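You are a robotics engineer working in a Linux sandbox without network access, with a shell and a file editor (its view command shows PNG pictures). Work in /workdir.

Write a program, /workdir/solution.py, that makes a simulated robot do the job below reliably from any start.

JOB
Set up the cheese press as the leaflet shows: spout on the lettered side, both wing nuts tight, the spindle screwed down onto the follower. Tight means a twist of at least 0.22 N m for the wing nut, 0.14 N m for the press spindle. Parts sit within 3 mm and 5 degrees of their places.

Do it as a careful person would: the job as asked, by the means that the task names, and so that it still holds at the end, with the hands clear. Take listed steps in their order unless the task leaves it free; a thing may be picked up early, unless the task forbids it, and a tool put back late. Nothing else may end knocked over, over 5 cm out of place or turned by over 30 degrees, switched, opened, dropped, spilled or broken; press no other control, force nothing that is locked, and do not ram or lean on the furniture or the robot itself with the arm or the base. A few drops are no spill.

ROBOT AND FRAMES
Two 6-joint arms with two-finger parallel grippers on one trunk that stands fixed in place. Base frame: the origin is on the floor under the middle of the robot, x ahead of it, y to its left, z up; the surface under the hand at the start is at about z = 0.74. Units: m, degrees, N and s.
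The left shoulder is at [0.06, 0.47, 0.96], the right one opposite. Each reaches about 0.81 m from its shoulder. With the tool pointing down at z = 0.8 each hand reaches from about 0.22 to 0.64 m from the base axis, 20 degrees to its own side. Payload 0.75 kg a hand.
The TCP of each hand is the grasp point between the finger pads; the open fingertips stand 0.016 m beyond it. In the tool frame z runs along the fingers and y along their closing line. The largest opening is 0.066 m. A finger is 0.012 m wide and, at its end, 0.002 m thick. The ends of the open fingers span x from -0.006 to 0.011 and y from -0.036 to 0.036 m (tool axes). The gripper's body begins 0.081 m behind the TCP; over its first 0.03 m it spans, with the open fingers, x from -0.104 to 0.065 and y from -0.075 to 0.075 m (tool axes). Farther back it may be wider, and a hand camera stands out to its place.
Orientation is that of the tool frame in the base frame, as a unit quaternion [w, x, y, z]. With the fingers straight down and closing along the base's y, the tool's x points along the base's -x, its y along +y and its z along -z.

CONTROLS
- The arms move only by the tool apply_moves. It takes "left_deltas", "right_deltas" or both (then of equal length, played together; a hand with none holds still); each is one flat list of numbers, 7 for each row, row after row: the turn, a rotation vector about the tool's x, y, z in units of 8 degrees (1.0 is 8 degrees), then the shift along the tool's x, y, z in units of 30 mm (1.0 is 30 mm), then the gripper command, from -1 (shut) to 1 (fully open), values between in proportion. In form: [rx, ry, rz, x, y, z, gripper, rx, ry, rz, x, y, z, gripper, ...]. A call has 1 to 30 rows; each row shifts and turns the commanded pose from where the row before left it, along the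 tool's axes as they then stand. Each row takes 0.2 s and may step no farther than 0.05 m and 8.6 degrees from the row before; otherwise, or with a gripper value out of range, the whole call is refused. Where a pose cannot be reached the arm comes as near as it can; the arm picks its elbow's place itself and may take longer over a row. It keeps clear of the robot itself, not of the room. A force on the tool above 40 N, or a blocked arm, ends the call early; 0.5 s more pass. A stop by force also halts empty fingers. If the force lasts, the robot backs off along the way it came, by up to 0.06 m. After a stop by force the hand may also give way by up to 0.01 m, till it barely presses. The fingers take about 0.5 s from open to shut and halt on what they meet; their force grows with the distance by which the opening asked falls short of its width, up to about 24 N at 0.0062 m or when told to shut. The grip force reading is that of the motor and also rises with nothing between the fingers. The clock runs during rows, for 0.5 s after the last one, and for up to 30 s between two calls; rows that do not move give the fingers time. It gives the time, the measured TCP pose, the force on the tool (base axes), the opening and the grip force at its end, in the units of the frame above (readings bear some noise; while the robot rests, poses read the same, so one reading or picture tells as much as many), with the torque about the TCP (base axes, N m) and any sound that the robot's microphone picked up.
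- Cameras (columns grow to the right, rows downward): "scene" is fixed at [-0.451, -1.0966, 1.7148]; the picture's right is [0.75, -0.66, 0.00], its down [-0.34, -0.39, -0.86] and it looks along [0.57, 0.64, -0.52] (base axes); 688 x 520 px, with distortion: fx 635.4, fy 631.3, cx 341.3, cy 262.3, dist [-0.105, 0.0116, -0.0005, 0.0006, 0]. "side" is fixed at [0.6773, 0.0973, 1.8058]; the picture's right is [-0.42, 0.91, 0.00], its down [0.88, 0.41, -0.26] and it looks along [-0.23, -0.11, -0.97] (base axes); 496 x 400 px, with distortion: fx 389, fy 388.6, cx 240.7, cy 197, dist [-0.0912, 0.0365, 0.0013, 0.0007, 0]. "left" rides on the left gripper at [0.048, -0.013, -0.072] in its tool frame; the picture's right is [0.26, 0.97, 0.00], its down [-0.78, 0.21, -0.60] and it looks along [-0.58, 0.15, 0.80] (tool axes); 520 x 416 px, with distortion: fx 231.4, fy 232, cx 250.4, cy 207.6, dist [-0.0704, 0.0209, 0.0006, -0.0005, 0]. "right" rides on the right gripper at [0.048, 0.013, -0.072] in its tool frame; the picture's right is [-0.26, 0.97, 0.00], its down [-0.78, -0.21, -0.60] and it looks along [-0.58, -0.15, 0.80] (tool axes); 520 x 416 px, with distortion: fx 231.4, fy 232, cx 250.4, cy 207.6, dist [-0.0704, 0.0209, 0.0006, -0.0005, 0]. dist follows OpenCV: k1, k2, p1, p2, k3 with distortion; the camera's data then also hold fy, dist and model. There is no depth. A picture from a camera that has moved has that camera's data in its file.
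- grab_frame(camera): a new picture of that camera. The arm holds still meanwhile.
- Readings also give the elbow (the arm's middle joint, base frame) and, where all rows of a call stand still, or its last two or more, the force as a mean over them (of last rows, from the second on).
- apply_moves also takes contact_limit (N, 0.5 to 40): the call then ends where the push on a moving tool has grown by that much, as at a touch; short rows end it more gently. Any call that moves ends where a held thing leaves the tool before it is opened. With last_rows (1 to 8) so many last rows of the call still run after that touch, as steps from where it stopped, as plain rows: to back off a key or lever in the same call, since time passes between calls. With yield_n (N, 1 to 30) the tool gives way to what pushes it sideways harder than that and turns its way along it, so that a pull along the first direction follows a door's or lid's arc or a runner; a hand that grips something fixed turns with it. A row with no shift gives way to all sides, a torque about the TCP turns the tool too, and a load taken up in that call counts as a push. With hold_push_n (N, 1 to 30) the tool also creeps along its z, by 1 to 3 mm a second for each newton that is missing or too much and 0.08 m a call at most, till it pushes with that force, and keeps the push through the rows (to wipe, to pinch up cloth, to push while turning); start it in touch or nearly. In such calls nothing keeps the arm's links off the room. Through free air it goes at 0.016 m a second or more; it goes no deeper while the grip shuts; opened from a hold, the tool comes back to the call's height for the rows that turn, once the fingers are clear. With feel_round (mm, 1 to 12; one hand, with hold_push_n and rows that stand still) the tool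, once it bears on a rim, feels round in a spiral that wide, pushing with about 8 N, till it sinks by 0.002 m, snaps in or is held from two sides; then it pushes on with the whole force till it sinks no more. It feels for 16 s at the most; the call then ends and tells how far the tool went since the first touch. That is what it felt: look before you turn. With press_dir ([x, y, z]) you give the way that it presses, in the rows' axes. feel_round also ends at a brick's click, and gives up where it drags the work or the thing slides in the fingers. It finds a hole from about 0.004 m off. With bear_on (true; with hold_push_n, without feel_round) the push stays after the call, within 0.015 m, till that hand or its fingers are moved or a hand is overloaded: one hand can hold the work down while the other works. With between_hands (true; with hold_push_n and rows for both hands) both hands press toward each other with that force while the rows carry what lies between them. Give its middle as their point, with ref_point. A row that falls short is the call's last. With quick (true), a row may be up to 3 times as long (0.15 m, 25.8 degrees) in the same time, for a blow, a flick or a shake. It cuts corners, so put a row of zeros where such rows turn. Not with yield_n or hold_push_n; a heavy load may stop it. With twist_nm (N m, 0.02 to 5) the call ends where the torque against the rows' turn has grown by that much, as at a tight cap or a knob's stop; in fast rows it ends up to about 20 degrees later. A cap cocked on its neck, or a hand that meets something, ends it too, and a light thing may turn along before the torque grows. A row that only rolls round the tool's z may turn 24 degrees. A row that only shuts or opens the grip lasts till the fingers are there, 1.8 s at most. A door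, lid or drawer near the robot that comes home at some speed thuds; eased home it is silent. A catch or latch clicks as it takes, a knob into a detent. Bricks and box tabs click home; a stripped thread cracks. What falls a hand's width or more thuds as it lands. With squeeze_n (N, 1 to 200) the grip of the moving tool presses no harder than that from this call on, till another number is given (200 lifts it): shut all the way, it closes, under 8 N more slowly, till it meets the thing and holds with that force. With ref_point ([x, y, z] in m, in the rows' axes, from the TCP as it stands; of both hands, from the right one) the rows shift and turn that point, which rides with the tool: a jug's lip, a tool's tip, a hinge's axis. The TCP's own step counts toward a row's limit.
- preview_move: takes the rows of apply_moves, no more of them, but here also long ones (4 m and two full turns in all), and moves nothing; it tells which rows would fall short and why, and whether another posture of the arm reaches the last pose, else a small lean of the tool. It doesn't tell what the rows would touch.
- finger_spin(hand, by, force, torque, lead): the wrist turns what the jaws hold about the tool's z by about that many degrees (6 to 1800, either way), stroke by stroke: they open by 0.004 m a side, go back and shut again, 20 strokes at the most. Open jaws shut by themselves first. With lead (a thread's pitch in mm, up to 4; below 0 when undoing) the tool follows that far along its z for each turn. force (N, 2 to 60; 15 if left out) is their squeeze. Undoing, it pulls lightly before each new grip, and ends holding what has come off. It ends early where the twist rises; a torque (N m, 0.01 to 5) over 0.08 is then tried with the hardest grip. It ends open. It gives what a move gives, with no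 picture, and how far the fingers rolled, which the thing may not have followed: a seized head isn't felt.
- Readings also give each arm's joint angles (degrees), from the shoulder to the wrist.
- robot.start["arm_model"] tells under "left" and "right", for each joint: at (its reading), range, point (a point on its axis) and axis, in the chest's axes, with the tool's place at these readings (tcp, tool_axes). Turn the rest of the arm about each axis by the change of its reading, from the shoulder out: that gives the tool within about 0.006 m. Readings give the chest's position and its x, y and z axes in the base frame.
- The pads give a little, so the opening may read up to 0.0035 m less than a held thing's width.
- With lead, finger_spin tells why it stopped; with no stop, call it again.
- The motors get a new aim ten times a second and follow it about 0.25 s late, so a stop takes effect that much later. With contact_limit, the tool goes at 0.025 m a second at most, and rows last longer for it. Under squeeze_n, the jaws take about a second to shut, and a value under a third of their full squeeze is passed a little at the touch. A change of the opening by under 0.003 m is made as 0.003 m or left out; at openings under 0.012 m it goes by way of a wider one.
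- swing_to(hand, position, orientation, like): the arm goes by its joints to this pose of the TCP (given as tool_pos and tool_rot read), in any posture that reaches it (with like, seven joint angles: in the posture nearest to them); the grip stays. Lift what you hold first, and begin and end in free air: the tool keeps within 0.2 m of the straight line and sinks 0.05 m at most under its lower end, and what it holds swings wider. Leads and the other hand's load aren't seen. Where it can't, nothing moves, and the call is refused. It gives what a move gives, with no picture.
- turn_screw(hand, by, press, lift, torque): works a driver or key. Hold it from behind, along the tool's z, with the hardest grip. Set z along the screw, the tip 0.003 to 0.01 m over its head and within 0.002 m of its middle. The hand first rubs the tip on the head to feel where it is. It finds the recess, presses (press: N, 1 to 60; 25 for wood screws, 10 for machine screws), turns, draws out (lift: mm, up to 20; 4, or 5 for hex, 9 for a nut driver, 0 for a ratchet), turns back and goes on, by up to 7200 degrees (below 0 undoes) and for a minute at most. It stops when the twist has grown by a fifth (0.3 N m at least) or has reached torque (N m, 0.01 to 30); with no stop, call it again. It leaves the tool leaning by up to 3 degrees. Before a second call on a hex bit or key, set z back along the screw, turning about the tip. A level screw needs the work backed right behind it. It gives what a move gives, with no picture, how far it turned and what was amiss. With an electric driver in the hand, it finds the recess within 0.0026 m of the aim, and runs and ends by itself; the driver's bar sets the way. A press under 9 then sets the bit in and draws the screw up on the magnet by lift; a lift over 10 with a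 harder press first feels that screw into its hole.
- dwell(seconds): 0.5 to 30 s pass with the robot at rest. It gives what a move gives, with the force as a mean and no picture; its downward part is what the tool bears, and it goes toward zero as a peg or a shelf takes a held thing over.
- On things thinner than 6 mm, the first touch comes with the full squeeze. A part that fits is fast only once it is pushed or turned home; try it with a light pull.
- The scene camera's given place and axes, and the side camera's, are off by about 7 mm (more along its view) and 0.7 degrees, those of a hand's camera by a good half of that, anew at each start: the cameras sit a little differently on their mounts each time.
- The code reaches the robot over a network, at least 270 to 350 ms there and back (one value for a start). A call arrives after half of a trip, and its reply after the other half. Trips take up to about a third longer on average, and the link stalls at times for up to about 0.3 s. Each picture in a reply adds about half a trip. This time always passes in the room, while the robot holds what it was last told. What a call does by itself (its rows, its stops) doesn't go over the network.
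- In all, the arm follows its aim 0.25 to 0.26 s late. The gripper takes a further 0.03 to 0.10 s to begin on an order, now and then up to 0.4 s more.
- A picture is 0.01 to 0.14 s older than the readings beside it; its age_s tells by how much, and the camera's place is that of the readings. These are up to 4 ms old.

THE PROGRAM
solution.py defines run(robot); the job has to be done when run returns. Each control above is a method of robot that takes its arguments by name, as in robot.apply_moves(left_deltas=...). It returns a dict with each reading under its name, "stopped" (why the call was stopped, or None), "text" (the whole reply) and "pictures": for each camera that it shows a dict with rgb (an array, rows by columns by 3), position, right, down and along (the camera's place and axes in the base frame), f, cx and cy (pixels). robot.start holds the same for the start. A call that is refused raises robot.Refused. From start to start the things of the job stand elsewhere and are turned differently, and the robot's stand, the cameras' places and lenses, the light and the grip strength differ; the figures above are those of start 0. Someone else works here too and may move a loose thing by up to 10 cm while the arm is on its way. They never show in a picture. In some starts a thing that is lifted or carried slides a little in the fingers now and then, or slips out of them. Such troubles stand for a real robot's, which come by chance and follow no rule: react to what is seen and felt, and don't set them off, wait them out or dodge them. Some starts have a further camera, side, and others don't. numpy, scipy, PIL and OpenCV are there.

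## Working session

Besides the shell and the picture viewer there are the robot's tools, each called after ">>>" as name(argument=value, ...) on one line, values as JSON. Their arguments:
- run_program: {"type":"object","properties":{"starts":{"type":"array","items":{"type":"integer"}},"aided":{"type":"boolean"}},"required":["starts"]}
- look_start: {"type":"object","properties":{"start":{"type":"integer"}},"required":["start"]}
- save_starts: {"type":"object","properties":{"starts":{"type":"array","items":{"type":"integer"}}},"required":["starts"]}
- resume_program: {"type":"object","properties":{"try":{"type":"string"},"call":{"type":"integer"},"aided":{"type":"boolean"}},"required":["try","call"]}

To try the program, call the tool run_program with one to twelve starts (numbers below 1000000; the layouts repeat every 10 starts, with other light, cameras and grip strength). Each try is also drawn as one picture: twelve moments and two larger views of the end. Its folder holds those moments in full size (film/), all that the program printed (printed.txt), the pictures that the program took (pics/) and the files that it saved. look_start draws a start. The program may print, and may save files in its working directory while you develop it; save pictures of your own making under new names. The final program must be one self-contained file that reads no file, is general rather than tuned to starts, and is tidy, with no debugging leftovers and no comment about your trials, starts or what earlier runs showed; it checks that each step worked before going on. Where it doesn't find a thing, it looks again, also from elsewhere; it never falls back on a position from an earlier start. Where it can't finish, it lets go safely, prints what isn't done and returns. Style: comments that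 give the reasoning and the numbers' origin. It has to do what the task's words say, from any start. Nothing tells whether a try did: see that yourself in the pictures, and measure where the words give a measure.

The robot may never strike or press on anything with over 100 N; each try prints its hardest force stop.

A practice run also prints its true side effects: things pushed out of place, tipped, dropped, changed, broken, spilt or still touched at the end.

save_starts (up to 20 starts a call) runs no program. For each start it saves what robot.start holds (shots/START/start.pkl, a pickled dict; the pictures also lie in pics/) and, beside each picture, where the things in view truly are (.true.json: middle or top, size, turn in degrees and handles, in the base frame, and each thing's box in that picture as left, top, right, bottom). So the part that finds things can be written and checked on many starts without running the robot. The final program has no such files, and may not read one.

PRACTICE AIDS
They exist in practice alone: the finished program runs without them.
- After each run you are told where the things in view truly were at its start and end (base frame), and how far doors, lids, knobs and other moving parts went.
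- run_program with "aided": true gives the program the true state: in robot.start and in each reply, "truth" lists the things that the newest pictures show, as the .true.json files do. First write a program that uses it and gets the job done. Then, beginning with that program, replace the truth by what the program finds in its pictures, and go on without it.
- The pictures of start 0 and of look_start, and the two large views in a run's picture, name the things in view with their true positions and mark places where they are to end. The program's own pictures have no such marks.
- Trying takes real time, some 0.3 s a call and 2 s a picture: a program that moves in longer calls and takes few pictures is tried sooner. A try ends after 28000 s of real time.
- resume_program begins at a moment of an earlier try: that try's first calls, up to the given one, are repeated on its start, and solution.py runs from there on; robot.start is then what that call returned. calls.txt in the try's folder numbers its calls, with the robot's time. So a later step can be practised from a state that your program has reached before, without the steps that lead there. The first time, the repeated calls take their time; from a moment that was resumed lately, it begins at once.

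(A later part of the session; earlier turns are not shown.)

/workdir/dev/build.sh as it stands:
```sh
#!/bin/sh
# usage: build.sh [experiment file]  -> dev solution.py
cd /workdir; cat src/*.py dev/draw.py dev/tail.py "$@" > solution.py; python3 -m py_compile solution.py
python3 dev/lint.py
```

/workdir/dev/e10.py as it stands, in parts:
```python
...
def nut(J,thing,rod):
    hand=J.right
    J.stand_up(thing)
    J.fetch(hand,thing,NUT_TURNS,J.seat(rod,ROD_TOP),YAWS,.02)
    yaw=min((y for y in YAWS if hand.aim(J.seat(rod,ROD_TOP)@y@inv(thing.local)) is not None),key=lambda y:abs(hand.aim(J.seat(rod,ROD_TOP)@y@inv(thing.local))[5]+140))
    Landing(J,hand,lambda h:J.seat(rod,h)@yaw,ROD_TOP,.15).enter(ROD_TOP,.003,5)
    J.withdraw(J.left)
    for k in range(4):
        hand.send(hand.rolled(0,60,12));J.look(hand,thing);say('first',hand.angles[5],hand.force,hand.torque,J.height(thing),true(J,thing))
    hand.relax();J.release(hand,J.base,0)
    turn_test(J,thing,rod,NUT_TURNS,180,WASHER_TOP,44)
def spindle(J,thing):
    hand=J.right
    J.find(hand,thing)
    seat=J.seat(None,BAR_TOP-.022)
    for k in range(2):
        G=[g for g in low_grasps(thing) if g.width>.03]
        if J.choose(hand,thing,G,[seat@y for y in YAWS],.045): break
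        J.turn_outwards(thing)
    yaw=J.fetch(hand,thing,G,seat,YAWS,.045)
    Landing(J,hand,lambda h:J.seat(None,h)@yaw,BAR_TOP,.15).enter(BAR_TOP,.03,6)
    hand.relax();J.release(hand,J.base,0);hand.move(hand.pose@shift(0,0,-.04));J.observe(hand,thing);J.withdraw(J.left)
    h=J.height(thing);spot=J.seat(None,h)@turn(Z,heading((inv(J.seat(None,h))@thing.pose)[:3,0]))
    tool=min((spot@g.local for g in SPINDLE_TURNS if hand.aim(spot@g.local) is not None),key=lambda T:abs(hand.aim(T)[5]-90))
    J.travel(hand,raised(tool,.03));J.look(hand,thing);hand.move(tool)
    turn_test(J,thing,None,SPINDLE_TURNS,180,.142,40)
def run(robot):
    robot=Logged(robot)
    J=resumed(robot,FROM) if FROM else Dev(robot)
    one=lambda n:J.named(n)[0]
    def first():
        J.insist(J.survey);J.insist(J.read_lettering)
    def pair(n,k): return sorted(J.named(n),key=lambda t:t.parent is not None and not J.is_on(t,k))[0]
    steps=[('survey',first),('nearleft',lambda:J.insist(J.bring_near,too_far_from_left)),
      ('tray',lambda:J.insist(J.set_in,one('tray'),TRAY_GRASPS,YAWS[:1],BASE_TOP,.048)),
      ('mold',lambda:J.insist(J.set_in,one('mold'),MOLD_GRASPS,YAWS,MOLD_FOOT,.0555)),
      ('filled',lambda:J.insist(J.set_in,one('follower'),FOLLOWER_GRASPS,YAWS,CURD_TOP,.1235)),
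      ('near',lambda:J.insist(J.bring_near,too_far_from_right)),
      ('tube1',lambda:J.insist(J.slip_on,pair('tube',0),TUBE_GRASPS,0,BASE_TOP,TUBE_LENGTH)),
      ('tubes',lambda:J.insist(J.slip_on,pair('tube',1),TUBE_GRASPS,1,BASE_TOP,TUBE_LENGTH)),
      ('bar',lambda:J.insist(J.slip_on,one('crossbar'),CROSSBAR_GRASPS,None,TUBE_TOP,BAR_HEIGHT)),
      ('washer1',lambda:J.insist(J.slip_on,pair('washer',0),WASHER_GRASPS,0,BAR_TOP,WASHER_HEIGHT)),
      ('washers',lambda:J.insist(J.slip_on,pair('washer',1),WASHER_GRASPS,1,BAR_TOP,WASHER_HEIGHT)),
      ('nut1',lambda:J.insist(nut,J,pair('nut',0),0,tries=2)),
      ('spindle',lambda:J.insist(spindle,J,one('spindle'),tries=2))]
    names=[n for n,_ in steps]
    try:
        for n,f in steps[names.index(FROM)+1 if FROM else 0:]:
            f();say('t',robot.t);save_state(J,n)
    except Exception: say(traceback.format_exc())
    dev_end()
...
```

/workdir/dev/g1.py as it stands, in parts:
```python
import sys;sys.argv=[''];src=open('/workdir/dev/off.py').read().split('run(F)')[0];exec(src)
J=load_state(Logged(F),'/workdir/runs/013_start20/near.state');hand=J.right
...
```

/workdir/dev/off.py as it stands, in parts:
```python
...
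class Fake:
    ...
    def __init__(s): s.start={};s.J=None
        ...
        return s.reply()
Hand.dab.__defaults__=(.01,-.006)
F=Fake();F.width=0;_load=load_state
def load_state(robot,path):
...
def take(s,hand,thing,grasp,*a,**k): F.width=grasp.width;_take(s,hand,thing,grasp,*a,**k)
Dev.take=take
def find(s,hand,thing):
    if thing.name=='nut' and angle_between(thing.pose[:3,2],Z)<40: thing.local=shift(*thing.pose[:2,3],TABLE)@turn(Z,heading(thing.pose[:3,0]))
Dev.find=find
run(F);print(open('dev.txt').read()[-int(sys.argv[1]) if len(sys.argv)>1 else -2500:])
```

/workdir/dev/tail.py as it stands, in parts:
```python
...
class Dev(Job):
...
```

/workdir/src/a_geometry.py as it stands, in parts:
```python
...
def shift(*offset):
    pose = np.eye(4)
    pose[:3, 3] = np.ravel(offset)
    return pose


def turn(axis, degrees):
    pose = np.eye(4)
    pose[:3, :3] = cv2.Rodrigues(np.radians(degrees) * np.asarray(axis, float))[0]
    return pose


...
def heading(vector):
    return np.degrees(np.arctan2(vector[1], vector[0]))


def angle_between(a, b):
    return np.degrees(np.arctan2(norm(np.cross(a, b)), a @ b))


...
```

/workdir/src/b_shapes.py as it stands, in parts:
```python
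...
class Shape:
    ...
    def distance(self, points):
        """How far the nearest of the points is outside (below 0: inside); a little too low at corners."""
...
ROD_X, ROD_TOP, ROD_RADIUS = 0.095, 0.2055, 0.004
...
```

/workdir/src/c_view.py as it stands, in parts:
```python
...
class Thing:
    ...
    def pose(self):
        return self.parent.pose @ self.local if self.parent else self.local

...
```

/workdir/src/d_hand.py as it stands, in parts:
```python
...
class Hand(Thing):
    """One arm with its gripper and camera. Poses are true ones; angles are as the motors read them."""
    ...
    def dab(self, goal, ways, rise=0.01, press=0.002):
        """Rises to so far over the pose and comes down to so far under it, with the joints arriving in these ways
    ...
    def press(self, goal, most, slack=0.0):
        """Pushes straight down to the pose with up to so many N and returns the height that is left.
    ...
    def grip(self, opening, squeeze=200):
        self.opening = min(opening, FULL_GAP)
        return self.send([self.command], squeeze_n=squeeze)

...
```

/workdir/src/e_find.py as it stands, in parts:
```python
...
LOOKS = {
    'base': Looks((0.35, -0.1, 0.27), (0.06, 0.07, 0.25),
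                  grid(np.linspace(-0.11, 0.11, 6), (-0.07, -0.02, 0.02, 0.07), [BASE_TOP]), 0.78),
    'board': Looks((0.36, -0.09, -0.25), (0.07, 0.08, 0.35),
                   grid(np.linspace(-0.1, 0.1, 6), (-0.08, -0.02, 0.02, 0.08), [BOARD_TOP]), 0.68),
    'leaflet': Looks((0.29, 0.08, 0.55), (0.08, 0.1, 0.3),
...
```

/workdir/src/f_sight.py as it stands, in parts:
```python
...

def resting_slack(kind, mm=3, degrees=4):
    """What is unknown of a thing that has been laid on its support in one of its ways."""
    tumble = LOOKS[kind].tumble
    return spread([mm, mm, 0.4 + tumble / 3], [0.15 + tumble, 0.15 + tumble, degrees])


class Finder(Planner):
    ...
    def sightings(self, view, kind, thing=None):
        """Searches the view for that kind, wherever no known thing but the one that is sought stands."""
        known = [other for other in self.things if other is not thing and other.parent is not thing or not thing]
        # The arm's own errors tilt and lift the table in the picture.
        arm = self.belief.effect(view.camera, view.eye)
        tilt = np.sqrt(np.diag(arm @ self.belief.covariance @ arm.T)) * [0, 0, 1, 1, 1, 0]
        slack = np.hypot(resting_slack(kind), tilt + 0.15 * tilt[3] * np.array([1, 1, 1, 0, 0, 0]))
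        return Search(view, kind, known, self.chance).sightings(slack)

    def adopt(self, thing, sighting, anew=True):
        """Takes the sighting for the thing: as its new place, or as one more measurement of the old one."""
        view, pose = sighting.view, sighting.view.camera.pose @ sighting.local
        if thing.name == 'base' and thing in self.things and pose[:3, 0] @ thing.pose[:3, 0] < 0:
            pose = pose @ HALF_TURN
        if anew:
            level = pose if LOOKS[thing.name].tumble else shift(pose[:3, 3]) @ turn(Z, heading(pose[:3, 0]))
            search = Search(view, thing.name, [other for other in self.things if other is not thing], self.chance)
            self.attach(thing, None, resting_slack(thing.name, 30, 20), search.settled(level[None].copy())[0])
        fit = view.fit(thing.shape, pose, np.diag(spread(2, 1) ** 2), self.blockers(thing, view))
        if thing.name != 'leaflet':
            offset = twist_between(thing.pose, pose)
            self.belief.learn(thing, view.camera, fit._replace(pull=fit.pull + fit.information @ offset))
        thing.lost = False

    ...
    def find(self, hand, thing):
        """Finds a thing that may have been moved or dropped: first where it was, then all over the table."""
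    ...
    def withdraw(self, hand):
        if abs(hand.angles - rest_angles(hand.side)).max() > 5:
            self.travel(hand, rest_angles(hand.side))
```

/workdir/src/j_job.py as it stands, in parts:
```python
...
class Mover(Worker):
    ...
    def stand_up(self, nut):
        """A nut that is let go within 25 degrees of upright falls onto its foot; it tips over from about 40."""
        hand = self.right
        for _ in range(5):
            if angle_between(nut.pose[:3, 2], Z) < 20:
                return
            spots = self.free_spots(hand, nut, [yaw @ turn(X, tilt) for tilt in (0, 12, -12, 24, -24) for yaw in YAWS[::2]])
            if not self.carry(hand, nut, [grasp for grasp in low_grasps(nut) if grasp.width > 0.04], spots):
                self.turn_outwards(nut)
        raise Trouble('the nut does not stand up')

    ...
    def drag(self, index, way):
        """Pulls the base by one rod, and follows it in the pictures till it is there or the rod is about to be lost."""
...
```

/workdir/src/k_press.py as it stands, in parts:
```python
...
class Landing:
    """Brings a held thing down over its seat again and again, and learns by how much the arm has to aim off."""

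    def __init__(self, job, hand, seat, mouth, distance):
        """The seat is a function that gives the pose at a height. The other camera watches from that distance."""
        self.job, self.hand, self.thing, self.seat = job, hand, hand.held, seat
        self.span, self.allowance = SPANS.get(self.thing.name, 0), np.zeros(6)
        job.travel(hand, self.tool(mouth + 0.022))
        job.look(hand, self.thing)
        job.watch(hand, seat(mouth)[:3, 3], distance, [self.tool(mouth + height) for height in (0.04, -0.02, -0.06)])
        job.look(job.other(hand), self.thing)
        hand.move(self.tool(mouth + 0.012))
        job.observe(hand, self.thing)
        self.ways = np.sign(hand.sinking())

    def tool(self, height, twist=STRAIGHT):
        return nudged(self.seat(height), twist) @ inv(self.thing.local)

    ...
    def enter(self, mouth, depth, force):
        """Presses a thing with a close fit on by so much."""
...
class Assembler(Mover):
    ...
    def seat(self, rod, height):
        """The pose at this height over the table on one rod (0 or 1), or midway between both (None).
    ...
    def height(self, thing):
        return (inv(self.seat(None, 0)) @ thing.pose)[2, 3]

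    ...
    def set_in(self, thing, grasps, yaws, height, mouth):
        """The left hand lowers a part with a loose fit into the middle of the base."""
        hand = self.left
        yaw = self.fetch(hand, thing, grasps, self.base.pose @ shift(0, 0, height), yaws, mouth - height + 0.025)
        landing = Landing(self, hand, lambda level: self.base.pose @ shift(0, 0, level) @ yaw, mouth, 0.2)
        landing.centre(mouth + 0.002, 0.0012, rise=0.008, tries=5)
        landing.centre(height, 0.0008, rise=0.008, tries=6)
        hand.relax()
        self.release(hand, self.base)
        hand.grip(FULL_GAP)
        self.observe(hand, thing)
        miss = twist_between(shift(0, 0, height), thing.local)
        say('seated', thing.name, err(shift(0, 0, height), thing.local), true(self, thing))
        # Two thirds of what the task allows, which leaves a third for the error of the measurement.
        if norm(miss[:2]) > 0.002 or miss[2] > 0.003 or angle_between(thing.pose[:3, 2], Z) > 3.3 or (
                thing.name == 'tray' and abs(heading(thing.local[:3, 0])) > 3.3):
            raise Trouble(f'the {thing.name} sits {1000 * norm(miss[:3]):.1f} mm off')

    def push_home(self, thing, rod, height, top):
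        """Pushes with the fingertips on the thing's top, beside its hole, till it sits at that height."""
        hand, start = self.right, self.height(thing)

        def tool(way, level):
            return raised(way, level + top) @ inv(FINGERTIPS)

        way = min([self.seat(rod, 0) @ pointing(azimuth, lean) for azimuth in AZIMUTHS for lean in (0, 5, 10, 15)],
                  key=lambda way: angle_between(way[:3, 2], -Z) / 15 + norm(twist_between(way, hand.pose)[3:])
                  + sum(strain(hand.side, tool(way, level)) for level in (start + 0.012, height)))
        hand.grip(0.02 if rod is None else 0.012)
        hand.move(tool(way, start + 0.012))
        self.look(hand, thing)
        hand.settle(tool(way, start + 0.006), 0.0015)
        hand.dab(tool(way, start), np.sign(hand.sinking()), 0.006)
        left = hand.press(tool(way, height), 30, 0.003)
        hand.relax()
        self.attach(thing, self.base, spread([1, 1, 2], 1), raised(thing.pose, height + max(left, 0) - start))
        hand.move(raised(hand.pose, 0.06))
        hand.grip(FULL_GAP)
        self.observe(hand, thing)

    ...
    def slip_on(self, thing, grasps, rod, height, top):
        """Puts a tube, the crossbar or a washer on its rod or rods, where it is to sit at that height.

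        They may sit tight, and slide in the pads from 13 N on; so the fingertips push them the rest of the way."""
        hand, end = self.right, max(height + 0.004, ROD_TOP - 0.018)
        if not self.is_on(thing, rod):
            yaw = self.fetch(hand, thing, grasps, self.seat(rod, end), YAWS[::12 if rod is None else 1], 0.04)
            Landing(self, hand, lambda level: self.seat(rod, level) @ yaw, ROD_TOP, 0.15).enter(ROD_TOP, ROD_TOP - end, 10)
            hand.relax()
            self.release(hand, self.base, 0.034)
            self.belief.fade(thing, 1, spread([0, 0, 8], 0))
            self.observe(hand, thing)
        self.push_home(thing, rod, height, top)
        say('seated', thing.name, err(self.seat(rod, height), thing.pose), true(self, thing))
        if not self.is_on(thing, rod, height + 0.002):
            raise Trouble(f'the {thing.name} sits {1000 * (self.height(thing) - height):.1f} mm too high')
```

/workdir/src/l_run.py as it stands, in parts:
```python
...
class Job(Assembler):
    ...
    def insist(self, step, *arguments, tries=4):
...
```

```bash
cd /workdir; python3 - <<'E'
p='src/k_press.py';s=open(p).read()
s=s.replace('''    def __init__(self, job, hand, seat, mouth, distance):
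        """The seat is a function that gives the pose at a height. The other camera watches from that distance."""
''','''    def __init__(self, job, hand, seat, mouth, depth, distance=0.15):
        """The seat is a function that gives the pose at a height. The hand will go so deep below the mouth, and the
        other camera watches from that distance."""
''')
s=s.replace("[self.tool(mouth + height) for height in (0.04, -0.02, -0.06)]","[self.tool(mouth + h) for h in np.linspace(0.04, -depth, 4)]")
s=s.replace("@ yaw, mouth, 0.2)","@ yaw, mouth, 0.03, 0.2)")
s=s.replace("            Landing(self, hand, lambda level: self.seat(rod, level) @ yaw, ROD_TOP, 0.15).enter(ROD_TOP, ROD_TOP - end, 10)\n",
"            landing = Landing(self, hand, lambda level: self.seat(rod, level) @ yaw, ROD_TOP, ROD_TOP - height)\n            landing.enter(ROD_TOP, ROD_TOP - end, 10)\n")
s=s.replace("hand.grip(0.02 if rod is None else 0.012)","hand.grip(0.012 if thing.name == 'tube' else 0.017)")
s=s.replace("hand.press(tool(way, height), 30, 0.003)","hand.press(tool(way, height), 34, 0.003)")
open(p,'w').write(s)
p='src/f_sight.py';s=open(p).read()
s=s.replace('''def resting_slack(kind, mm=3, degrees=4):
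    """What is unknown of a thing that has been laid on its support in one of its ways."""
    tumble = LOOKS[kind].tumble
    return''','''def resting_slack(tumble, mm=3, degrees=4):
    """What is unknown of a thing that has been laid on its support in one of its ways."""
    return''')
s=s.replace("np.hypot(resting_slack(kind), tilt","np.hypot(resting_slack(LOOKS[kind].tumble), tilt")
s=s.replace('''            level = pose if LOOKS[thing.name].tumble else shift(pose[:3, 3]) @ turn(Z, heading(pose[:3, 0]))
''','''            tumble = LOOKS[thing.name].tumble * (angle_between(pose[:3, 2], Z) > 30)
            level = pose if tumble else shift(pose[:3, 3]) @ turn(Z, heading(pose[:3, 0]))
''')
s=s.replace("resting_slack(thing.name, 30, 20)","resting_slack(tumble, 30, 20)")
open(p,'w').write(s)
p='src/j_job.py';s=open(p).read()
s=s.replace('''        hand = self.right
        for _ in range(5):
''','''        hand = self.right
        self.withdraw(self.left)
        self.find(hand, nut)
        for _ in range(5):
''')
open(p,'w').write(s)
p='dev/e10.py';s=open(p).read()
s=s.replace("ROD_TOP,.15).enter","ROD_TOP,.02).enter").replace("BAR_TOP,.15).enter","BAR_TOP,.04).enter")
s=s.replace("    J.find(hand,thing)\n    seat","    J.withdraw(J.left);J.find(hand,thing)\n    seat")
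open(p,'w').write(s)
p='dev/off.py';s=open(p).read()
s=s.replace("Dev.take=take\n","Dev.take=take\n_drag=Dev.drag\ndef drag(s,*a): F.width=.006;_drag(s,*a)\nDev.drag=drag\n")
s=s.replace("Hand.dab.__defaults__=(.01,-.006)\n","_fr=Hand.friction\nHand.friction=lambda s,a:(_fr(s,a)[0],np.zeros(6)+1e-4)\n")
s=s.replace("    if thing.name=='nut' and","    thing.lost=False\n    if thing.name=='nut' and")
open(p,'w').write(s)
E
sh dev/build.sh dev/e10.py; time FROM=survey STATE=/workdir/runs/013_start29/survey.state python3 dev/off.py 200000 | grep -v '  press\|  at \|stroke\|aimed\|height\|peck\|drag \| t 0' | cut -c1-170 | head -90
```

```text
[0] plan [(1, array([ 0.389, -0.018])), (1, array([0.347, 0.005]))]
[0] TAKE crossbar right lean 0 [ 58.8328  46.3994  76.8668   0.0372  55.5633 -46.6964]
[6] took 0.033 [-0.  0. -0.] [0. 0. 0.]
[10] down [-0.  0. -2.] [0. 0. 0.] [0 0 0] -
[13] found 0 [ 0.46  -0.58   0.738] -
[33] plan [(1, array([0.347, 0.004]))]
[46] plan []
[46] CHECKPOINT nearleft call 46
[46] TAKE tray left lean 0 [ -40.7637   37.5338   94.4537    0.5531   47.152  -156.2828]
[53] took 0.002 [ 0. -0. -0.] [0. 0. 0.]
[62] seated tray [-0.  0. -2.] [-0. -0.  0.] -
[62] CHECKPOINT tray call 62
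[63] TAKE mold left lean 8 [-5.9238 29.361  95.7338 -9.0676 51.7663 73.3824]
[69] took 0.002 [ 0.  0. -0.] [ 0.  0. -0.]
[79] seated mold [-0. -0. -2.] [   0.   -0. -165.] -
[79] CHECKPOINT mold call 79
[81] TAKE follower left lean 8 [-11.7052  47.8482  70.3694   1.1016  53.0297  -5.8067]
[87] took 0.035 [-0. -0. -0.] [ 0. -0. -0.]
[97] seated follower [-0.  0. -2.] [ -0.  -0. -15.] -
[97] CHECKPOINT filled call 97
[97] plan [(0, array([0.385, 0.012])), (1, array([ 0.34 , -0.169]))]
[109] plan [(1, array([ 0.34 , -0.169]))]
[130] plan []
[130] CHECKPOINT near call 130
[130] TAKE tube right lean 8 [19.7285 45.6228 57.1199 -1.0833 68.1733  8.7338]
[136] took 0.0185 [-0. -0. -0.] [ 0. -0.  0.]
[143] pressed [ -0.  -0. -21.] [-0.  0. -0.]
[171] seated tube [0. 0. 0.] [ -0.   0. -30.] -
[171] CHECKPOINT tube1 call 171
[172] TAKE tube right lean 8 [25.6018 52.8555 43.4154  0.7337 74.625  -3.8352]
[178] took 0.0185 [-0. -0. -0.] [0. 0. 0.]
[187] pressed [ -0.  -0. -21.] [-0.  0.  0.]
[230] seated tube [0. 0. 0.] [  -0.   -0. -180.] -
[230] CHECKPOINT tubes call 230
[232] TAKE crossbar right lean 0 [-15.2521  33.1814 104.301    0.0318  41.3828 -13.7102]
[238] took 0.033 [-0.  0. -0.] [-0. -0.  0.]
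[247] pressed [ -0.  -0. -21.] [-0.  0.  0.]
[262] seated crossbar [0. 0. 0.] [  -0.   -0. -180.] -
[262] CHECKPOINT bar call 262
[264] TAKE washer right lean 0 [23.3037 38.4711 89.4267  0.0368 50.96   27.5965]
[270] took 0.025 [-0.  0. -0.] [-0. -0.  0.]
[278] pressed [  0.  -0. -21.] [-0.  0. -0.]
[289] seated washer [ 0.  0. -0.] [ -0.   0. -45.] -
[289] CHECKPOINT washer1 call 289
[291] TAKE washer right lean 0 [30.8108 43.1808 80.0574  0.0382 55.6181 30.4575]
[297] took 0.025 [-0.  0. -0.] [ 0. -0.  0.]
[307] pressed [  0.  -0. -21.] [-0.  0. -0.]
[319] seated washer [ 0.  0. -0.] [-0.  0. 30.] -
[319] CHECKPOINT washers call 319
[321] TAKE nut right lean 25 [ 1.4844 50.9446 72.5035  2.0134 80.3814  5.4794]
[327] took 0.0435 [-0. -0. -0.] [-0. -0. -0.]
[330] down [ 0.  0. -2.] [ 0. -0.  0.] [0 0 0] -
[333] found 0 [ 0.4788 -0.522   0.74  ] -
[333] TAKE nut right lean 0 [ -7.0651  33.5624 103.179    0.0361  42.1199  24.4738]
[339] took 0.0155 [-0. -0. -0.] [ 0.  0. -0.]
[346] pressed [-0. -0. -6.] [-0.  0.  0.]
[349] first -83.72888480671335 [0 0 0] [0 0 0] 0.19944300522202818 -
[350] first -23.72888487527336 [0 0 0] [0 0 0] 0.19939766026772943 -
[351] first 36.27111505616664 [0 0 0] [0 0 0] 0.1994050691087601 -
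[352] first 96.27111498760664 [0 0 0] [0 0 0] 0.19945755918536068 -
[419] CHECKPOINT nut1 call 419
[419] TAKE spindle right lean 27 [19.5343 59.1744 50.4168 -1.9208 42.4703 26.0801]
[425] took 0.02 [-0.  0. -0.] [ 0.  0. -0.]
[428] down [ 0.  0. -2.] [0. 0. 0.] [0 0 0] -
[431] found 75 [ 0.4734 -0.5529  0.7435] -
[431] TAKE spindle right lean 0 [ -9.7401  25.7727 117.6993   0.0347  35.3925  12.8508]
[437] took 0.04 [-0. -0. -0.] [0. 0. 0.]
[447] pressed [  0.  -0. -33.] [-0. -0. -0.]
[514] CHECKPOINT spindle call 514
[514] end 63 s real 65 cpu

real	1m3.398s
user	1m3.980s
sys	0m0.781s
```

```bash
cd /workdir; python3 - <<'E'
p='dev/e10.py';s=open(p).read()
s=s.replace("      ('spindle',","      ('nuts',lambda:J.insist(nut,J,pair('nut',1),1,tries=2)),\n      ('spindle',")
open(p,'w').write(s)
E
sh dev/build.sh dev/e10.py
```

```text
(no output)
```

>>> run_program(starts=[30,31,32,33,34,35,36,37,38,39], aided=true)

```text
start 30: the program ran to its end; ended at 1459 s after 748 calls; force stops 0; side effects: none; picture: runs/021_start30/film.png
truly, at the start (base frame, m): cheese press base middle [0.55, 0.002, 0.843], turned -94.0 degrees; whey tray middle [0.504, 0.221, 0.75], turned -88.0 degrees; cheese mold middle [0.46, 0.389, 0.782], turned 69.0 degrees; wooden follower middle [0.604, 0.375, 0.762], turned -88.0 degrees; crossbar middle [0.355, 0.015, 0.75], turned 49.0 degrees; pillar tube middle [0.585, -0.22, 0.812], turned -90.0 degrees; press washer middle [0.473, -0.22, 0.762], turned -90.0 degrees; pillar tube middle [0.585, -0.29, 0.812], turned -90.0 degrees; press washer middle [0.473, -0.29, 0.762], turned -90.0 degrees; wing nut middle [0.663, -0.318, 0.749], turned -20.0 degrees; wing nut middle [0.4, -0.378, 0.749], turned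 153.0 degrees; press spindle middle [0.639, -0.195, 0.772], turned -64.0 degrees; press parts board middle [0.53, -0.3, 0.762], turned -90.0 degrees
truly, at the end (base frame, m): cheese press base middle [0.332, -0.142, 0.843], turned -91.0 degrees; whey tray middle [0.31, -0.139, 0.785], turned -93.0 degrees; cheese mold middle [0.331, -0.139, 0.821], turned 58.0 degrees; wooden follower middle [0.331, -0.139, 0.859], turned 48.0 degrees; crossbar middle [0.49, 0.556, 0.75], turned 180.0 degrees; pillar tube middle [0.469, -0.542, 0.802], turned 125.0 degrees; press washer middle [0.473, -0.22, 0.762], turned -90.0 degrees; pillar tube middle [0.584, -0.29, 0.812], turned -90.0 degrees; press washer middle [0.473, -0.29, 0.762], turned -90.0 degrees; wing nut middle [0.663, -0.318, 0.749], turned -20.0 degrees; wing nut middle [0.4, -0.378, 0.749], turned 153.0 degrees; press spindle middle [0.669, -0.203, 0.754], turned -46.0 degrees; press parts board middle [0.53, -0.3, 0.762], turned -90.0 degrees

start 31: the program ran to its end; ended at 1018 s after 534 calls; force stops 1, the hardest at 40 N; side effects: none; picture: runs/021_start31/film.png
truly, at the start (base frame, m): cheese press base middle [0.53, -0.023, 0.843], turned 154.0 degrees; whey tray middle [0.571, 0.201, 0.75], turned -88.0 degrees; cheese mold middle [0.315, 0.216, 0.782], turned 128.0 degrees; wooden follower middle [0.619, 0.355, 0.762], turned 91.0 degrees; crossbar middle [0.3, -0.079, 0.75], turned 102.0 degrees; pillar tube middle [0.601, -0.25, 0.812], turned -94.0 degrees; press washer middle [0.49, -0.242, 0.762], turned -94.0 degrees; pillar tube middle [0.597, -0.319, 0.812], turned -94.0 degrees; press washer middle [0.485, -0.312, 0.762], turned -94.0 degrees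; wing nut middle [0.605, -0.435, 0.759], turned -11.0 degrees; wing nut middle [0.403, -0.24, 0.749], turned -109.0 degrees; press spindle middle [0.4, -0.396, 0.762], turned -95.0 degrees; press parts board middle [0.541, -0.326, 0.762], turned -94.0 degrees
truly, at the end (base frame, m): cheese press base middle [0.335, -0.096, 0.843], turned 169.0 degrees; whey tray middle [0.338, -0.076, 0.785], turned 170.0 degrees; cheese mold middle [0.335, -0.096, 0.821], turned -116.0 degrees; wooden follower middle [0.335, -0.095, 0.859], turned 1.0 degrees; crossbar middle [0.476, -0.578, 0.75], turned 0.0 degrees; pillar tube middle [0.601, -0.25, 0.812], turned -94.0 degrees; press washer middle [0.49, -0.242, 0.762], turned -94.0 degrees; pillar tube middle [0.425, -0.115, 0.982], turned -61.0 degrees; press washer middle [0.485, -0.312, 0.762], turned -94.0 degrees; wing nut middle [0.605, -0.435, 0.759], turned -11.0 degrees; wing nut middle [0.403, -0.24, 0.749], turned -109.0 degrees; press spindle middle [0.4, -0.396, 0.762], turned -95.0 degrees; press parts board middle [0.541, -0.326, 0.762], turned -94.0 degrees

start 32: the program ran to its end; ended at 1536 s after 762 calls; force stops 1, the hardest at 40 N; side effects: none; picture: runs/021_start32/film.png
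truly, at the start (base frame, m): cheese press base middle [0.539, -0.033, 0.843], turned -90.0 degrees; whey tray middle [0.357, 0.192, 0.75], turned -101.0 degrees; cheese mold middle [0.44, 0.388, 0.782], turned -68.0 degrees; wooden follower middle [0.671, 0.31, 0.762], turned 50.0 degrees; crossbar middle [0.37, -0.021, 0.75], turned -86.0 degrees; pillar tube middle [0.567, -0.215, 0.812], turned -93.0 degrees; press washer middle [0.456, -0.209, 0.762], turned -93.0 degrees; pillar tube middle [0.564, -0.285, 0.812], turned -93.0 degrees; press washer middle [0.452, -0.279, 0.762], turned -93.0 degrees; wing nut middle [0.367, -0.292, 0.749], turned 97.0 degrees; wing nut middle [0.544, -0.472, 0.749], turned -160.0 degrees; press spindle middle [0.684, -0.16, 0.762], turned -162.0 degrees; press parts board middle [0.508, -0.292, 0.762], turned -93.0 degrees
truly, at the end (base frame, m): cheese press base middle [0.305, -0.123, 0.843], turned 89.0 degrees; whey tray middle [0.326, -0.121, 0.785], turned 90.0 degrees; cheese mold middle [0.304, -0.123, 0.821], turned -77.0 degrees; wooden follower middle [0.304, -0.124, 0.859], turned -122.0 degrees; crossbar middle [0.305, -0.122, 0.91], turned -92.0 degrees; pillar tube middle [0.307, -0.028, 0.837], turned -64.0 degrees; press washer middle [0.303, -0.217, 0.922], turned -90.0 degrees; pillar tube middle [0.302, -0.218, 0.837], turned -61.0 degrees; press washer middle [0.307, -0.027, 0.922], turned -103.0 degrees; wing nut middle [0.472, -0.482, 0.748], turned -71.0 degrees; wing nut middle [0.544, -0.472, 0.749], turned -160.0 degrees; press spindle middle [0.684, -0.16, 0.762], turned -162.0 degrees; press parts board middle [0.508, -0.292, 0.762], turned -93.0 degrees

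start 33: the program ran to its end; ended at 2334 s after 1040 calls; force stops 0; side effects: none; picture: runs/021_start33/film.png
truly, at the start (base frame, m): cheese press base middle [0.537, -0.013, 0.843], turned -91.0 degrees; whey tray middle [0.379, 0.225, 0.75], turned -178.0 degrees; cheese mold middle [0.481, 0.414, 0.782], turned -151.0 degrees; wooden follower middle [0.711, 0.35, 0.762], turned 80.0 degrees; crossbar middle [0.308, -0.192, 0.75], turned 124.0 degrees; pillar tube middle [0.585, -0.231, 0.812], turned -89.0 degrees; press washer middle [0.473, -0.234, 0.762], turned -89.0 degrees; pillar tube middle [0.587, -0.301, 0.812], turned -89.0 degrees; press washer middle [0.475, -0.304, 0.762], turned -89.0 degrees; wing nut middle [0.456, -0.191, 0.749], turned -19.0 degrees; wing nut middle [0.663, -0.248, 0.749], turned 0.0 degrees; press spindle middle [0.609, -0.426, 0.754], turned -115.0 degrees
truly, at the end (base frame, m): cheese press base middle [0.289, -0.114, 0.843], turned -109.0 degrees; whey tray middle [0.308, -0.12, 0.785], turned 72.0 degrees; cheese mold middle [0.287, -0.114, 0.821], turned 5.0 degrees; wooden follower middle [0.285, -0.114, 0.859], turned -107.0 degrees; crossbar middle [0.29, -0.113, 0.909], turned 71.0 degrees; pillar tube middle [0.32, -0.024, 0.837], turned -68.0 degrees; press washer middle [0.259, -0.203, 0.921], turned -95.0 degrees; pillar tube middle [0.258, -0.203, 0.837], turned -64.0 degrees; press washer middle [0.32, -0.025, 0.921], turned -88.0 degrees; wing nut middle [0.32, -0.024, 0.935], turned 126.0 degrees; wing nut middle [0.258, -0.203, 0.935], turned 112.0 degrees; press spindle middle [0.501, -0.182, 0.754], turned -132.0 degrees; press parts board middle [0.531, -0.313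, 0.762], turned -89.0 degrees

start 34: the program ran to its end; ended at 511 s after 209 calls; force stops 0; side effects: none; picture: runs/021_start34/film.png
truly, at the start (base frame, m): cheese press base middle [0.558, -0.011, 0.843], turned 79.0 degrees; whey tray middle [0.572, 0.209, 0.75], turned 90.0 degrees; cheese mold middle [0.396, 0.352, 0.782], turned -52.0 degrees; wooden follower middle [0.676, 0.401, 0.762], turned 146.0 degrees; crossbar middle [0.315, 0.024, 0.75], turned 124.0 degrees; pillar tube middle [0.585, -0.22, 0.812], turned -90.0 degrees; press washer middle [0.473, -0.22, 0.762], turned -90.0 degrees; pillar tube middle [0.585, -0.29, 0.812], turned -90.0 degrees; press washer middle [0.473, -0.29, 0.762], turned -90.0 degrees; wing nut middle [0.388, -0.262, 0.749], turned 80.0 degrees; wing nut middle [0.609, -0.448, 0.749], turned 102.0 degrees; press spindle middle [0.673, -0.207, 0.762], turned 64.0 degrees; press parts board middle [0.53, -0.3, 0.762], turned -90.0 degrees
truly, at the end (base frame, m): cheese press base middle [0.359, 0.008, 0.843], turned 158.0 degrees; whey tray middle [0.346, -0.116, 0.773], turned 130.0 degrees; cheese mold middle [0.396, 0.352, 0.782], turned -52.0 degrees; wooden follower middle [0.676, 0.401, 0.762], turned 146.0 degrees; crossbar middle [0.486, 0.497, 0.75], turned -61.0 degrees; pillar tube middle [0.585, -0.22, 0.812], turned -90.0 degrees; press washer middle [0.473, -0.22, 0.762], turned -90.0 degrees; pillar tube middle [0.585, -0.29, 0.812], turned -90.0 degrees; press washer middle [0.473, -0.29, 0.762], turned -90.0 degrees; wing nut middle [0.388, -0.262, 0.749], turned 80.0 degrees; wing nut middle [0.609, -0.448, 0.749], turned 102.0 degrees; press spindle middle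 [0.673, -0.207, 0.762], turned 64.0 degrees; press parts board middle [0.53, -0.3, 0.762], turned -90.0 degrees

start 35: the program ran to its end; ended at 1068 s after 523 calls; force stops 0; side effects: none; picture: runs/021_start35/film.png
truly, at the start (base frame, m): cheese press base middle [0.571, 0.032, 0.843], turned -179.0 degrees; whey tray middle [0.389, 0.268, 0.75], turned -28.0 degrees; cheese mold middle [0.466, 0.469, 0.782], turned -2.0 degrees; wooden follower middle [0.614, 0.251, 0.762], turned 161.0 degrees; crossbar middle [0.372, 0.027, 0.75], turned -104.0 degrees; pillar tube middle [0.558, -0.228, 0.812], turned -101.0 degrees; press washer middle [0.448, -0.207, 0.762], turned -101.0 degrees; pillar tube middle [0.545, -0.297, 0.812], turned -101.0 degrees; press washer middle [0.435, -0.276, 0.762], turned -101.0 degrees; wing nut middle [0.409, -0.154, 0.749], turned -141.0 degrees; wing nut middle [0.645, -0.203, 0.749], turned 94.0 degrees; press spindle middle [0.455, -0.351, 0.772], turned 107.0 degrees; press parts board middle [0.489, -0.296, 0.762], turned -101.0 degrees
truly, at the end (base frame, m): cheese press base middle [0.284, -0.221, 0.843], turned 91.0 degrees; whey tray middle [0.305, -0.217, 0.785], turned 96.0 degrees; cheese mold middle [0.284, -0.217, 0.821], turned -38.0 degrees; wooden follower middle [0.284, -0.218, 0.859], turned 1.0 degrees; crossbar middle [0.421, 0.618, 0.75], turned -180.0 degrees; pillar tube middle [0.285, -0.316, 0.837], turned -101.0 degrees; press washer middle [0.447, -0.207, 0.762], turned -101.0 degrees; pillar tube middle [0.283, -0.126, 0.837], turned -83.0 degrees; press washer middle [0.435, -0.276, 0.762], turned -101.0 degrees; wing nut middle [0.409, -0.154,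 0.749], turned -141.0 degrees; wing nut middle [0.645, -0.203, 0.749], turned 94.0 degrees; press spindle middle [0.447, -0.354, 0.77], turned -163.0 degrees; press parts board middle [0.489, -0.296, 0.762], turned -101.0 degrees

start 36: the program ran to its end; ended at 702 s after 304 calls; force stops 0; side effects: none; picture: runs/021_start36/film.png
truly, at the start (base frame, m): cheese press base middle [0.547, 0.009, 0.843], turned -90.0 degrees; whey tray middle [0.5, 0.284, 0.75], turned -93.0 degrees; cheese mold middle [0.458, 0.433, 0.782], turned 146.0 degrees; wooden follower middle [0.743, 0.368, 0.762], turned -85.0 degrees; crossbar middle [0.379, 0.051, 0.75], turned -106.0 degrees; pillar tube middle [0.524, -0.21, 0.812], turned -94.0 degrees; press washer middle [0.412, -0.203, 0.762], turned -94.0 degrees; pillar tube middle [0.52, -0.279, 0.812], turned -94.0 degrees; press washer middle [0.408, -0.272, 0.762], turned -94.0 degrees; wing nut middle [0.356, -0.416, 0.749], turned 89.0 degrees; wing nut middle [0.621, -0.389, 0.749], turned 61.0 degrees; press spindle middle [0.316, -0.319, 0.754], turned 147.0 degrees; press parts board middle [0.464, -0.286, 0.762], turned -94.0 degrees
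truly, at the end (base frame, m): cheese press base middle [0.354, 0.016, 0.843], turned -16.0 degrees; whey tray middle [0.349, -0.003, 0.785], turned -17.0 degrees; cheese mold middle [0.355, 0.019, 0.821], turned -174.0 degrees; wooden follower middle [0.355, 0.018, 0.859], turned 176.0 degrees; crossbar middle [0.476, 0.58, 0.75], turned 1.0 degrees; pillar tube middle [0.524, -0.21, 0.812], turned -94.0 degrees; press washer middle [0.412, -0.203, 0.762], turned -94.0 degrees; pillar tube middle [0.52, -0.279, 0.812], turned -94.0 degrees; press washer middle [0.408, -0.272, 0.762], turned -94.0 degrees; wing nut middle [0.356, -0.416, 0.749], turned 89.0 degrees; wing nut middle [0.621, -0.389, 0.749], turned 61.0 degrees; press spindle middle [0.316, -0.319, 0.754], turned 147.0 degrees; press parts board middle [0.464, -0.286, 0.762], turned -94.0 degrees

start 37: the program ran to its end; ended at 1457 s after 847 calls; force stops 5, the hardest at 42 N; side effects: none; picture: runs/021_start37/film.png
truly, at the start (base frame, m): cheese press base middle [0.538, 0.017, 0.843], turned -84.0 degrees; whey tray middle [0.442, 0.289, 0.75], turned -100.0 degrees; cheese mold middle [0.449, 0.437, 0.782], turned 172.0 degrees; wooden follower middle [0.614, 0.288, 0.762], turned -39.0 degrees; crossbar middle [0.306, -0.015, 0.75], turned 138.0 degrees; pillar tube middle [0.585, -0.17, 0.812], turned -90.0 degrees; press washer middle [0.473, -0.17, 0.762], turned -90.0 degrees; pillar tube middle [0.585, -0.24, 0.812], turned -90.0 degrees; press washer middle [0.473, -0.24, 0.762], turned -90.0 degrees; wing nut middle [0.599, -0.394, 0.749], turned 134.0 degrees; wing nut middle [0.404, -0.328, 0.749], turned 95.0 degrees; press spindle middle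 [0.502, -0.388, 0.762], turned 106.0 degrees; press parts board middle [0.53, -0.25, 0.762], turned -90.0 degrees
truly, at the end (base frame, m): cheese press base middle [0.32, -0.145, 0.843], turned -99.0 degrees; whey tray middle [0.299, -0.14, 0.785], turned -100.0 degrees; cheese mold middle [0.319, -0.143, 0.821], turned 145.0 degrees; wooden follower middle [0.319, -0.144, 0.859], turned 140.0 degrees; crossbar middle [0.478, -0.559, 0.75], turned 0.0 degrees; pillar tube middle [0.334, -0.051, 0.837], turned -48.0 degrees; press washer middle [0.473, -0.17, 0.762], turned -90.0 degrees; pillar tube middle [0.303, -0.238, 0.982], turned -46.0 degrees; press washer middle [0.473, -0.24, 0.762], turned -90.0 degrees; wing nut middle [0.599, -0.394, 0.749], turned 134.0 degrees; wing nut middle [0.404, -0.328, 0.749], turned 95.0 degrees; press spindle middle [0.502, -0.388, 0.762], turned 106.0 degrees; press parts board middle [0.53, -0.25, 0.762], turned -90.0 degrees

start 38: the program ran to its end; ended at 1894 s after 933 calls; force stops 2, the hardest at 42 N; side effects: none; picture: runs/021_start38/film.png
truly, at the start (base frame, m): cheese press base middle [0.538, -0.023, 0.843], turned -133.0 degrees; whey tray middle [0.285, 0.144, 0.75], turned 84.0 degrees; cheese mold middle [0.385, 0.406, 0.782], turned -129.0 degrees; wooden follower middle [0.587, 0.329, 0.762], turned -27.0 degrees; crossbar middle [0.347, -0.095, 0.75], turned 88.0 degrees; pillar tube middle [0.598, -0.216, 0.812], turned -89.0 degrees; press washer middle [0.486, -0.218, 0.762], turned -89.0 degrees; pillar tube middle [0.599, -0.286, 0.812], turned -89.0 degrees; press washer middle [0.487, -0.288, 0.762], turned -89.0 degrees; wing nut middle [0.488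, -0.465, 0.749], turned -62.0 degrees; wing nut middle [0.48, -0.399, 0.759], turned -164.0 degrees; press spindle middle [0.653, -0.303, 0.762], turned 142.0 degrees; press parts board middle [0.545, -0.297, 0.762], turned -89.0 degrees
truly, at the end (base frame, m): cheese press base middle [0.313, -0.145, 0.843], turned -100.0 degrees; whey tray middle [0.334, -0.148, 0.785], turned 76.0 degrees; cheese mold middle [0.313, -0.141, 0.821], turned 35.0 degrees; wooden follower middle [0.312, -0.141, 0.859], turned 6.0 degrees; crossbar middle [0.313, -0.145, 0.909], turned -100.0 degrees; pillar tube middle [0.297, -0.239, 0.837], turned -60.0 degrees; press washer middle [0.297, -0.239, 0.922], turned -103.0 degrees; pillar tube middle [0.329, -0.051, 0.837], turned -57.0 degrees; press washer middle [0.329, -0.052, 0.921], turned -100.0 degrees; wing nut middle [0.297, -0.239, 0.942], turned -78.0 degrees; wing nut middle [0.329, -0.051, 0.935], turned 141.0 degrees; press spindle middle [0.653, -0.303, 0.762], turned 142.0 degrees; press parts board middle [0.545, -0.297, 0.762], turned -89.0 degrees; cheese press leaflet middle [0.836, -0.066, 0.873], turned -82.0 degrees

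start 39: the program ran to its end; ended at 1503 s after 774 calls; force stops 0; side effects: none; picture: runs/021_start39/film.png
truly, at the start (base frame, m): cheese press base middle [0.563, -0.025, 0.843], turned -99.0 degrees; whey tray middle [0.442, 0.201, 0.75], turned -95.0 degrees; cheese mold middle [0.466, 0.391, 0.782], turned -44.0 degrees; wooden follower middle [0.603, 0.363, 0.762], turned 76.0 degrees; crossbar middle [0.328, -0.036, 0.75], turned -73.0 degrees; pillar tube middle [0.603, -0.209, 0.812], turned -88.0 degrees; press washer middle [0.491, -0.213, 0.762], turned -88.0 degrees; pillar tube middle [0.605, -0.279, 0.812], turned -88.0 degrees; press washer middle [0.494, -0.283, 0.762], turned -88.0 degrees; wing nut middle [0.488, -0.451, 0.749], turned 88.0 degrees; wing nut middle [0.574, -0.416, 0.748], turned 30.0 degrees; press spindle middle [0.694, -0.274, 0.754], turned 0.0 degrees; press parts board middle [0.551, -0.291, 0.762], turned -88.0 degrees
truly, at the end (base frame, m): cheese press base middle [0.317, -0.16, 0.843], turned -89.0 degrees; whey tray middle [0.338, -0.157, 0.785], turned 95.0 degrees; cheese mold middle [0.317, -0.16, 0.821], turned -59.0 degrees; wooden follower middle [0.318, -0.16, 0.859], turned -52.0 degrees; crossbar middle [0.483, 0.558, 0.75], turned 1.0 degrees; pillar tube middle [0.463, -0.578, 0.802], turned -107.0 degrees; press washer middle [0.491, -0.213, 0.762], turned -88.0 degrees; pillar tube middle [0.318, -0.256, 0.837], turned -60.0 degrees; press washer middle [0.494, -0.283, 0.762], turned -88.0 degrees; wing nut middle [0.488, -0.451, 0.749], turned 88.0 degrees; wing nut middle [0.574, -0.416, 0.748], turned 30.0 degrees; press spindle middle [0.694, -0.274, 0.754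], turned 0.0 degrees; press parts board middle [0.551, -0.291, 0.762], turned -88.0 degrees
```

```bash
cd /workdir; for k in 30 31 32 33 34 35 36 37 38 39; do echo "== $k"; grep -h "TROUBLE\|STOPPED\|CHECKPOINT\|Error\|^Trouble\|Trouble:\|^\[[0-9]*\] end" runs/021_start$k/dev.txt | sed 's/CHECKPOINT \([a-z0-9]*\) call [0-9]*/<\1>/; s/TROUBLE/T/' | cut -c1-110 | tr '\n' ' '; echo; done
```

```text
== 30
[41] <survey> [108] <nearleft> [143] <tray> [202] T the mold sits 3.5 mm off [241] T the mold sits 3.2 mm off [300] <mold> [352] T the follower sits 2.9 mm off [391] T the follower sits 3.5 mm off [433] <filled> [504] <near> [671] T the tube does not go into its place [687] T the tube is not where it was <run_path>.Trouble: the tube is not where it was <run_path>.Trouble: the tube is nowhere to be seen [748] end 1999 s real 238 cpu 
== 31
[39] <survey> [86] <nearleft> [132] <tray> [180] T the mold sits 2.2 mm off [222] <mold> [259] <filled> [317] <near> [329] STOPPED apply_moves stopped in row 7 (right hand): the held thing left the tool; the commanded pose is n [329] T the tube slipped out of the fingers [485] STOPPED apply_moves stopped in row 3 (right hand): the force on the tool passed its limit at 40 N (the r [490] T the tube sits 146.4 mm too high [514] T the tube sits 146.3 mm too high [534] T the tube sits 146.1 mm too high <run_path>.Trouble: the tube sits 146.1 mm too high [534] end 1580 s real 171 cpu 
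== 32
[64] <survey> [185] <nearleft> [223] <tray> [256] <mold> [308] <filled> [395] <near> [482] <tube1> [560] <tubes> [610] STOPPED apply_moves stopped in row 3 (right hand): the force on the tool passed its limit at 40 N (the r [615] <bar> [663] <washer1> [706] <washers> [737] STOPPED apply_moves stopped in row 6 (right hand): the held thing left the tool; the commanded pose is n [737] T the nut slipped out of the fingers [756] STOPPED apply_moves stopped in row 9 (right hand): the held thing left the tool; the commanded pose is n [756] T the nut slipped out of the fingers <run_path>.Trouble: the nut slipped out of the fingers [762] end 2115 s real 287 cpu 
== 33
[41] <survey> [105] <nearleft> [140] <tray> [181] <mold> [234] <filled> [328] <near> [414] <tube1> [481] <tubes> [539] <bar> [588] <washer1> [634] <washers> [650] STOPPED apply_moves stopped in row 4 (right hand): the held thing left the tool; the commanded pose is n [650] T the nut slipped out of the fingers [742] STOPPED apply_moves stopped in row 19 (right hand): the torque grew by the amount asked; the commanded p [757] <nut1> [887] STOPPED apply_moves stopped in row 19 (right hand): the held thing left the tool; the commanded pose is  [915] <nuts> [1040] <spindle> [1040] end 3261 s real 320 cpu 
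== 34
[41] <survey> [133] <nearleft> [144] STOPPED apply_moves stopped in row 26 (left hand): the held thing left the tool; the commanded pose is n [144] T the tray slipped out of the fingers <run_path>.Trouble: the tray slipped out of the fingers <run_path>.Trouble: the tray is nowhere to be seen [209] end 785 s real 111 cpu 
== 35
[35] <survey> [110] <nearleft> [118] STOPPED apply_moves stopped in row 5 (left hand): the held thing left the tool; the commanded pose is no [118] T the tray slipped out of the fingers [170] <tray> [201] <mold> [250] <filled> [354] <near> [444] <tube1> [521] <tubes> [523] T no grasp for the crossbar [523] T no grasp for the crossbar [523] T no grasp for the crossbar [523] T no grasp for the crossbar <run_path>.Trouble: no grasp for the crossbar [523] end 1602 s real 193 cpu 
== 36
[38] <survey> [124] <nearleft> [160] <tray> [193] <mold> [245] T the follower sits 2.3 mm off [249] T the follower is not where it was <run_path>.Trouble: the follower is not where it was <run_path>.Trouble: the follower is nowhere to be seen [304] end 1051 s real 136 cpu 
== 37
[39] <survey> [93] <nearleft> [136] <tray> [181] <mold> [218] <filled> [300] <near> [537] STOPPED apply_moves stopped in row 3 (right hand): the force on the tool passed its limit at 41 N (the r [542] <tube1> [786] STOPPED apply_moves stopped in row 3 (right hand): the force on the tool passed its limit at 40 N (the r [791] T the tube sits 144.9 mm too high [805] STOPPED apply_moves stopped in row 3 (right hand): the force on the tool passed its limit at 41 N (the r [810] T the tube sits 144.8 mm too high [824] STOPPED apply_moves stopped in row 3 (right hand): the force on the tool passed its limit at 42 N (the r [829] T the tube sits 144.8 mm too high [842] STOPPED apply_moves stopped in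 row 3 (right hand): the force on the tool passed its limit at 40 N (the r [847] T the tube sits 144.8 mm too high <run_path>.Trouble: the tube sits 144.8 mm too high [847] end 2326 s real 230 cpu 
== 38
[39] <survey> [145] <nearleft> [191] <tray> [230] <mold> [274] <filled> [356] <near> [444] STOPPED apply_moves stopped in row 3 (right hand): the force on the tool passed its limit at 42 N (the r [449] <tube1> [527] <tubes> [579] <bar> [624] <washer1> [671] <washers> [691] STOPPED apply_moves stopped in row 11 (right hand): the held thing left the tool; the commanded pose is  [691] T the nut slipped out of the fingers [789] STOPPED apply_moves stopped in row 19 (right hand): the force on the tool passed its limit at 40 N (the  [817] <nut1> [907] STOPPED apply_moves stopped in row 19 (right hand): the torque grew by the amount asked; the commanded p [921] <nuts> [925] T the spindle is not where it was [931] T the spindle is not where it was <run_path>.Trouble: the spindle is not where it was [933] end 2659 s real 304 cpu 
== 39
[41] <survey> [191] <nearleft> [233] <tray> [277] T the mold sits 3.0 mm off [318] <mold> [358] <filled> [394] <near> [478] <tube1> [704] T the tube does not go into its place <run_path>.Trouble: the tube does not go into its place <run_path>.Trouble: the tube is nowhere to be seen [774] end 2113 s real 236 cpu 
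```

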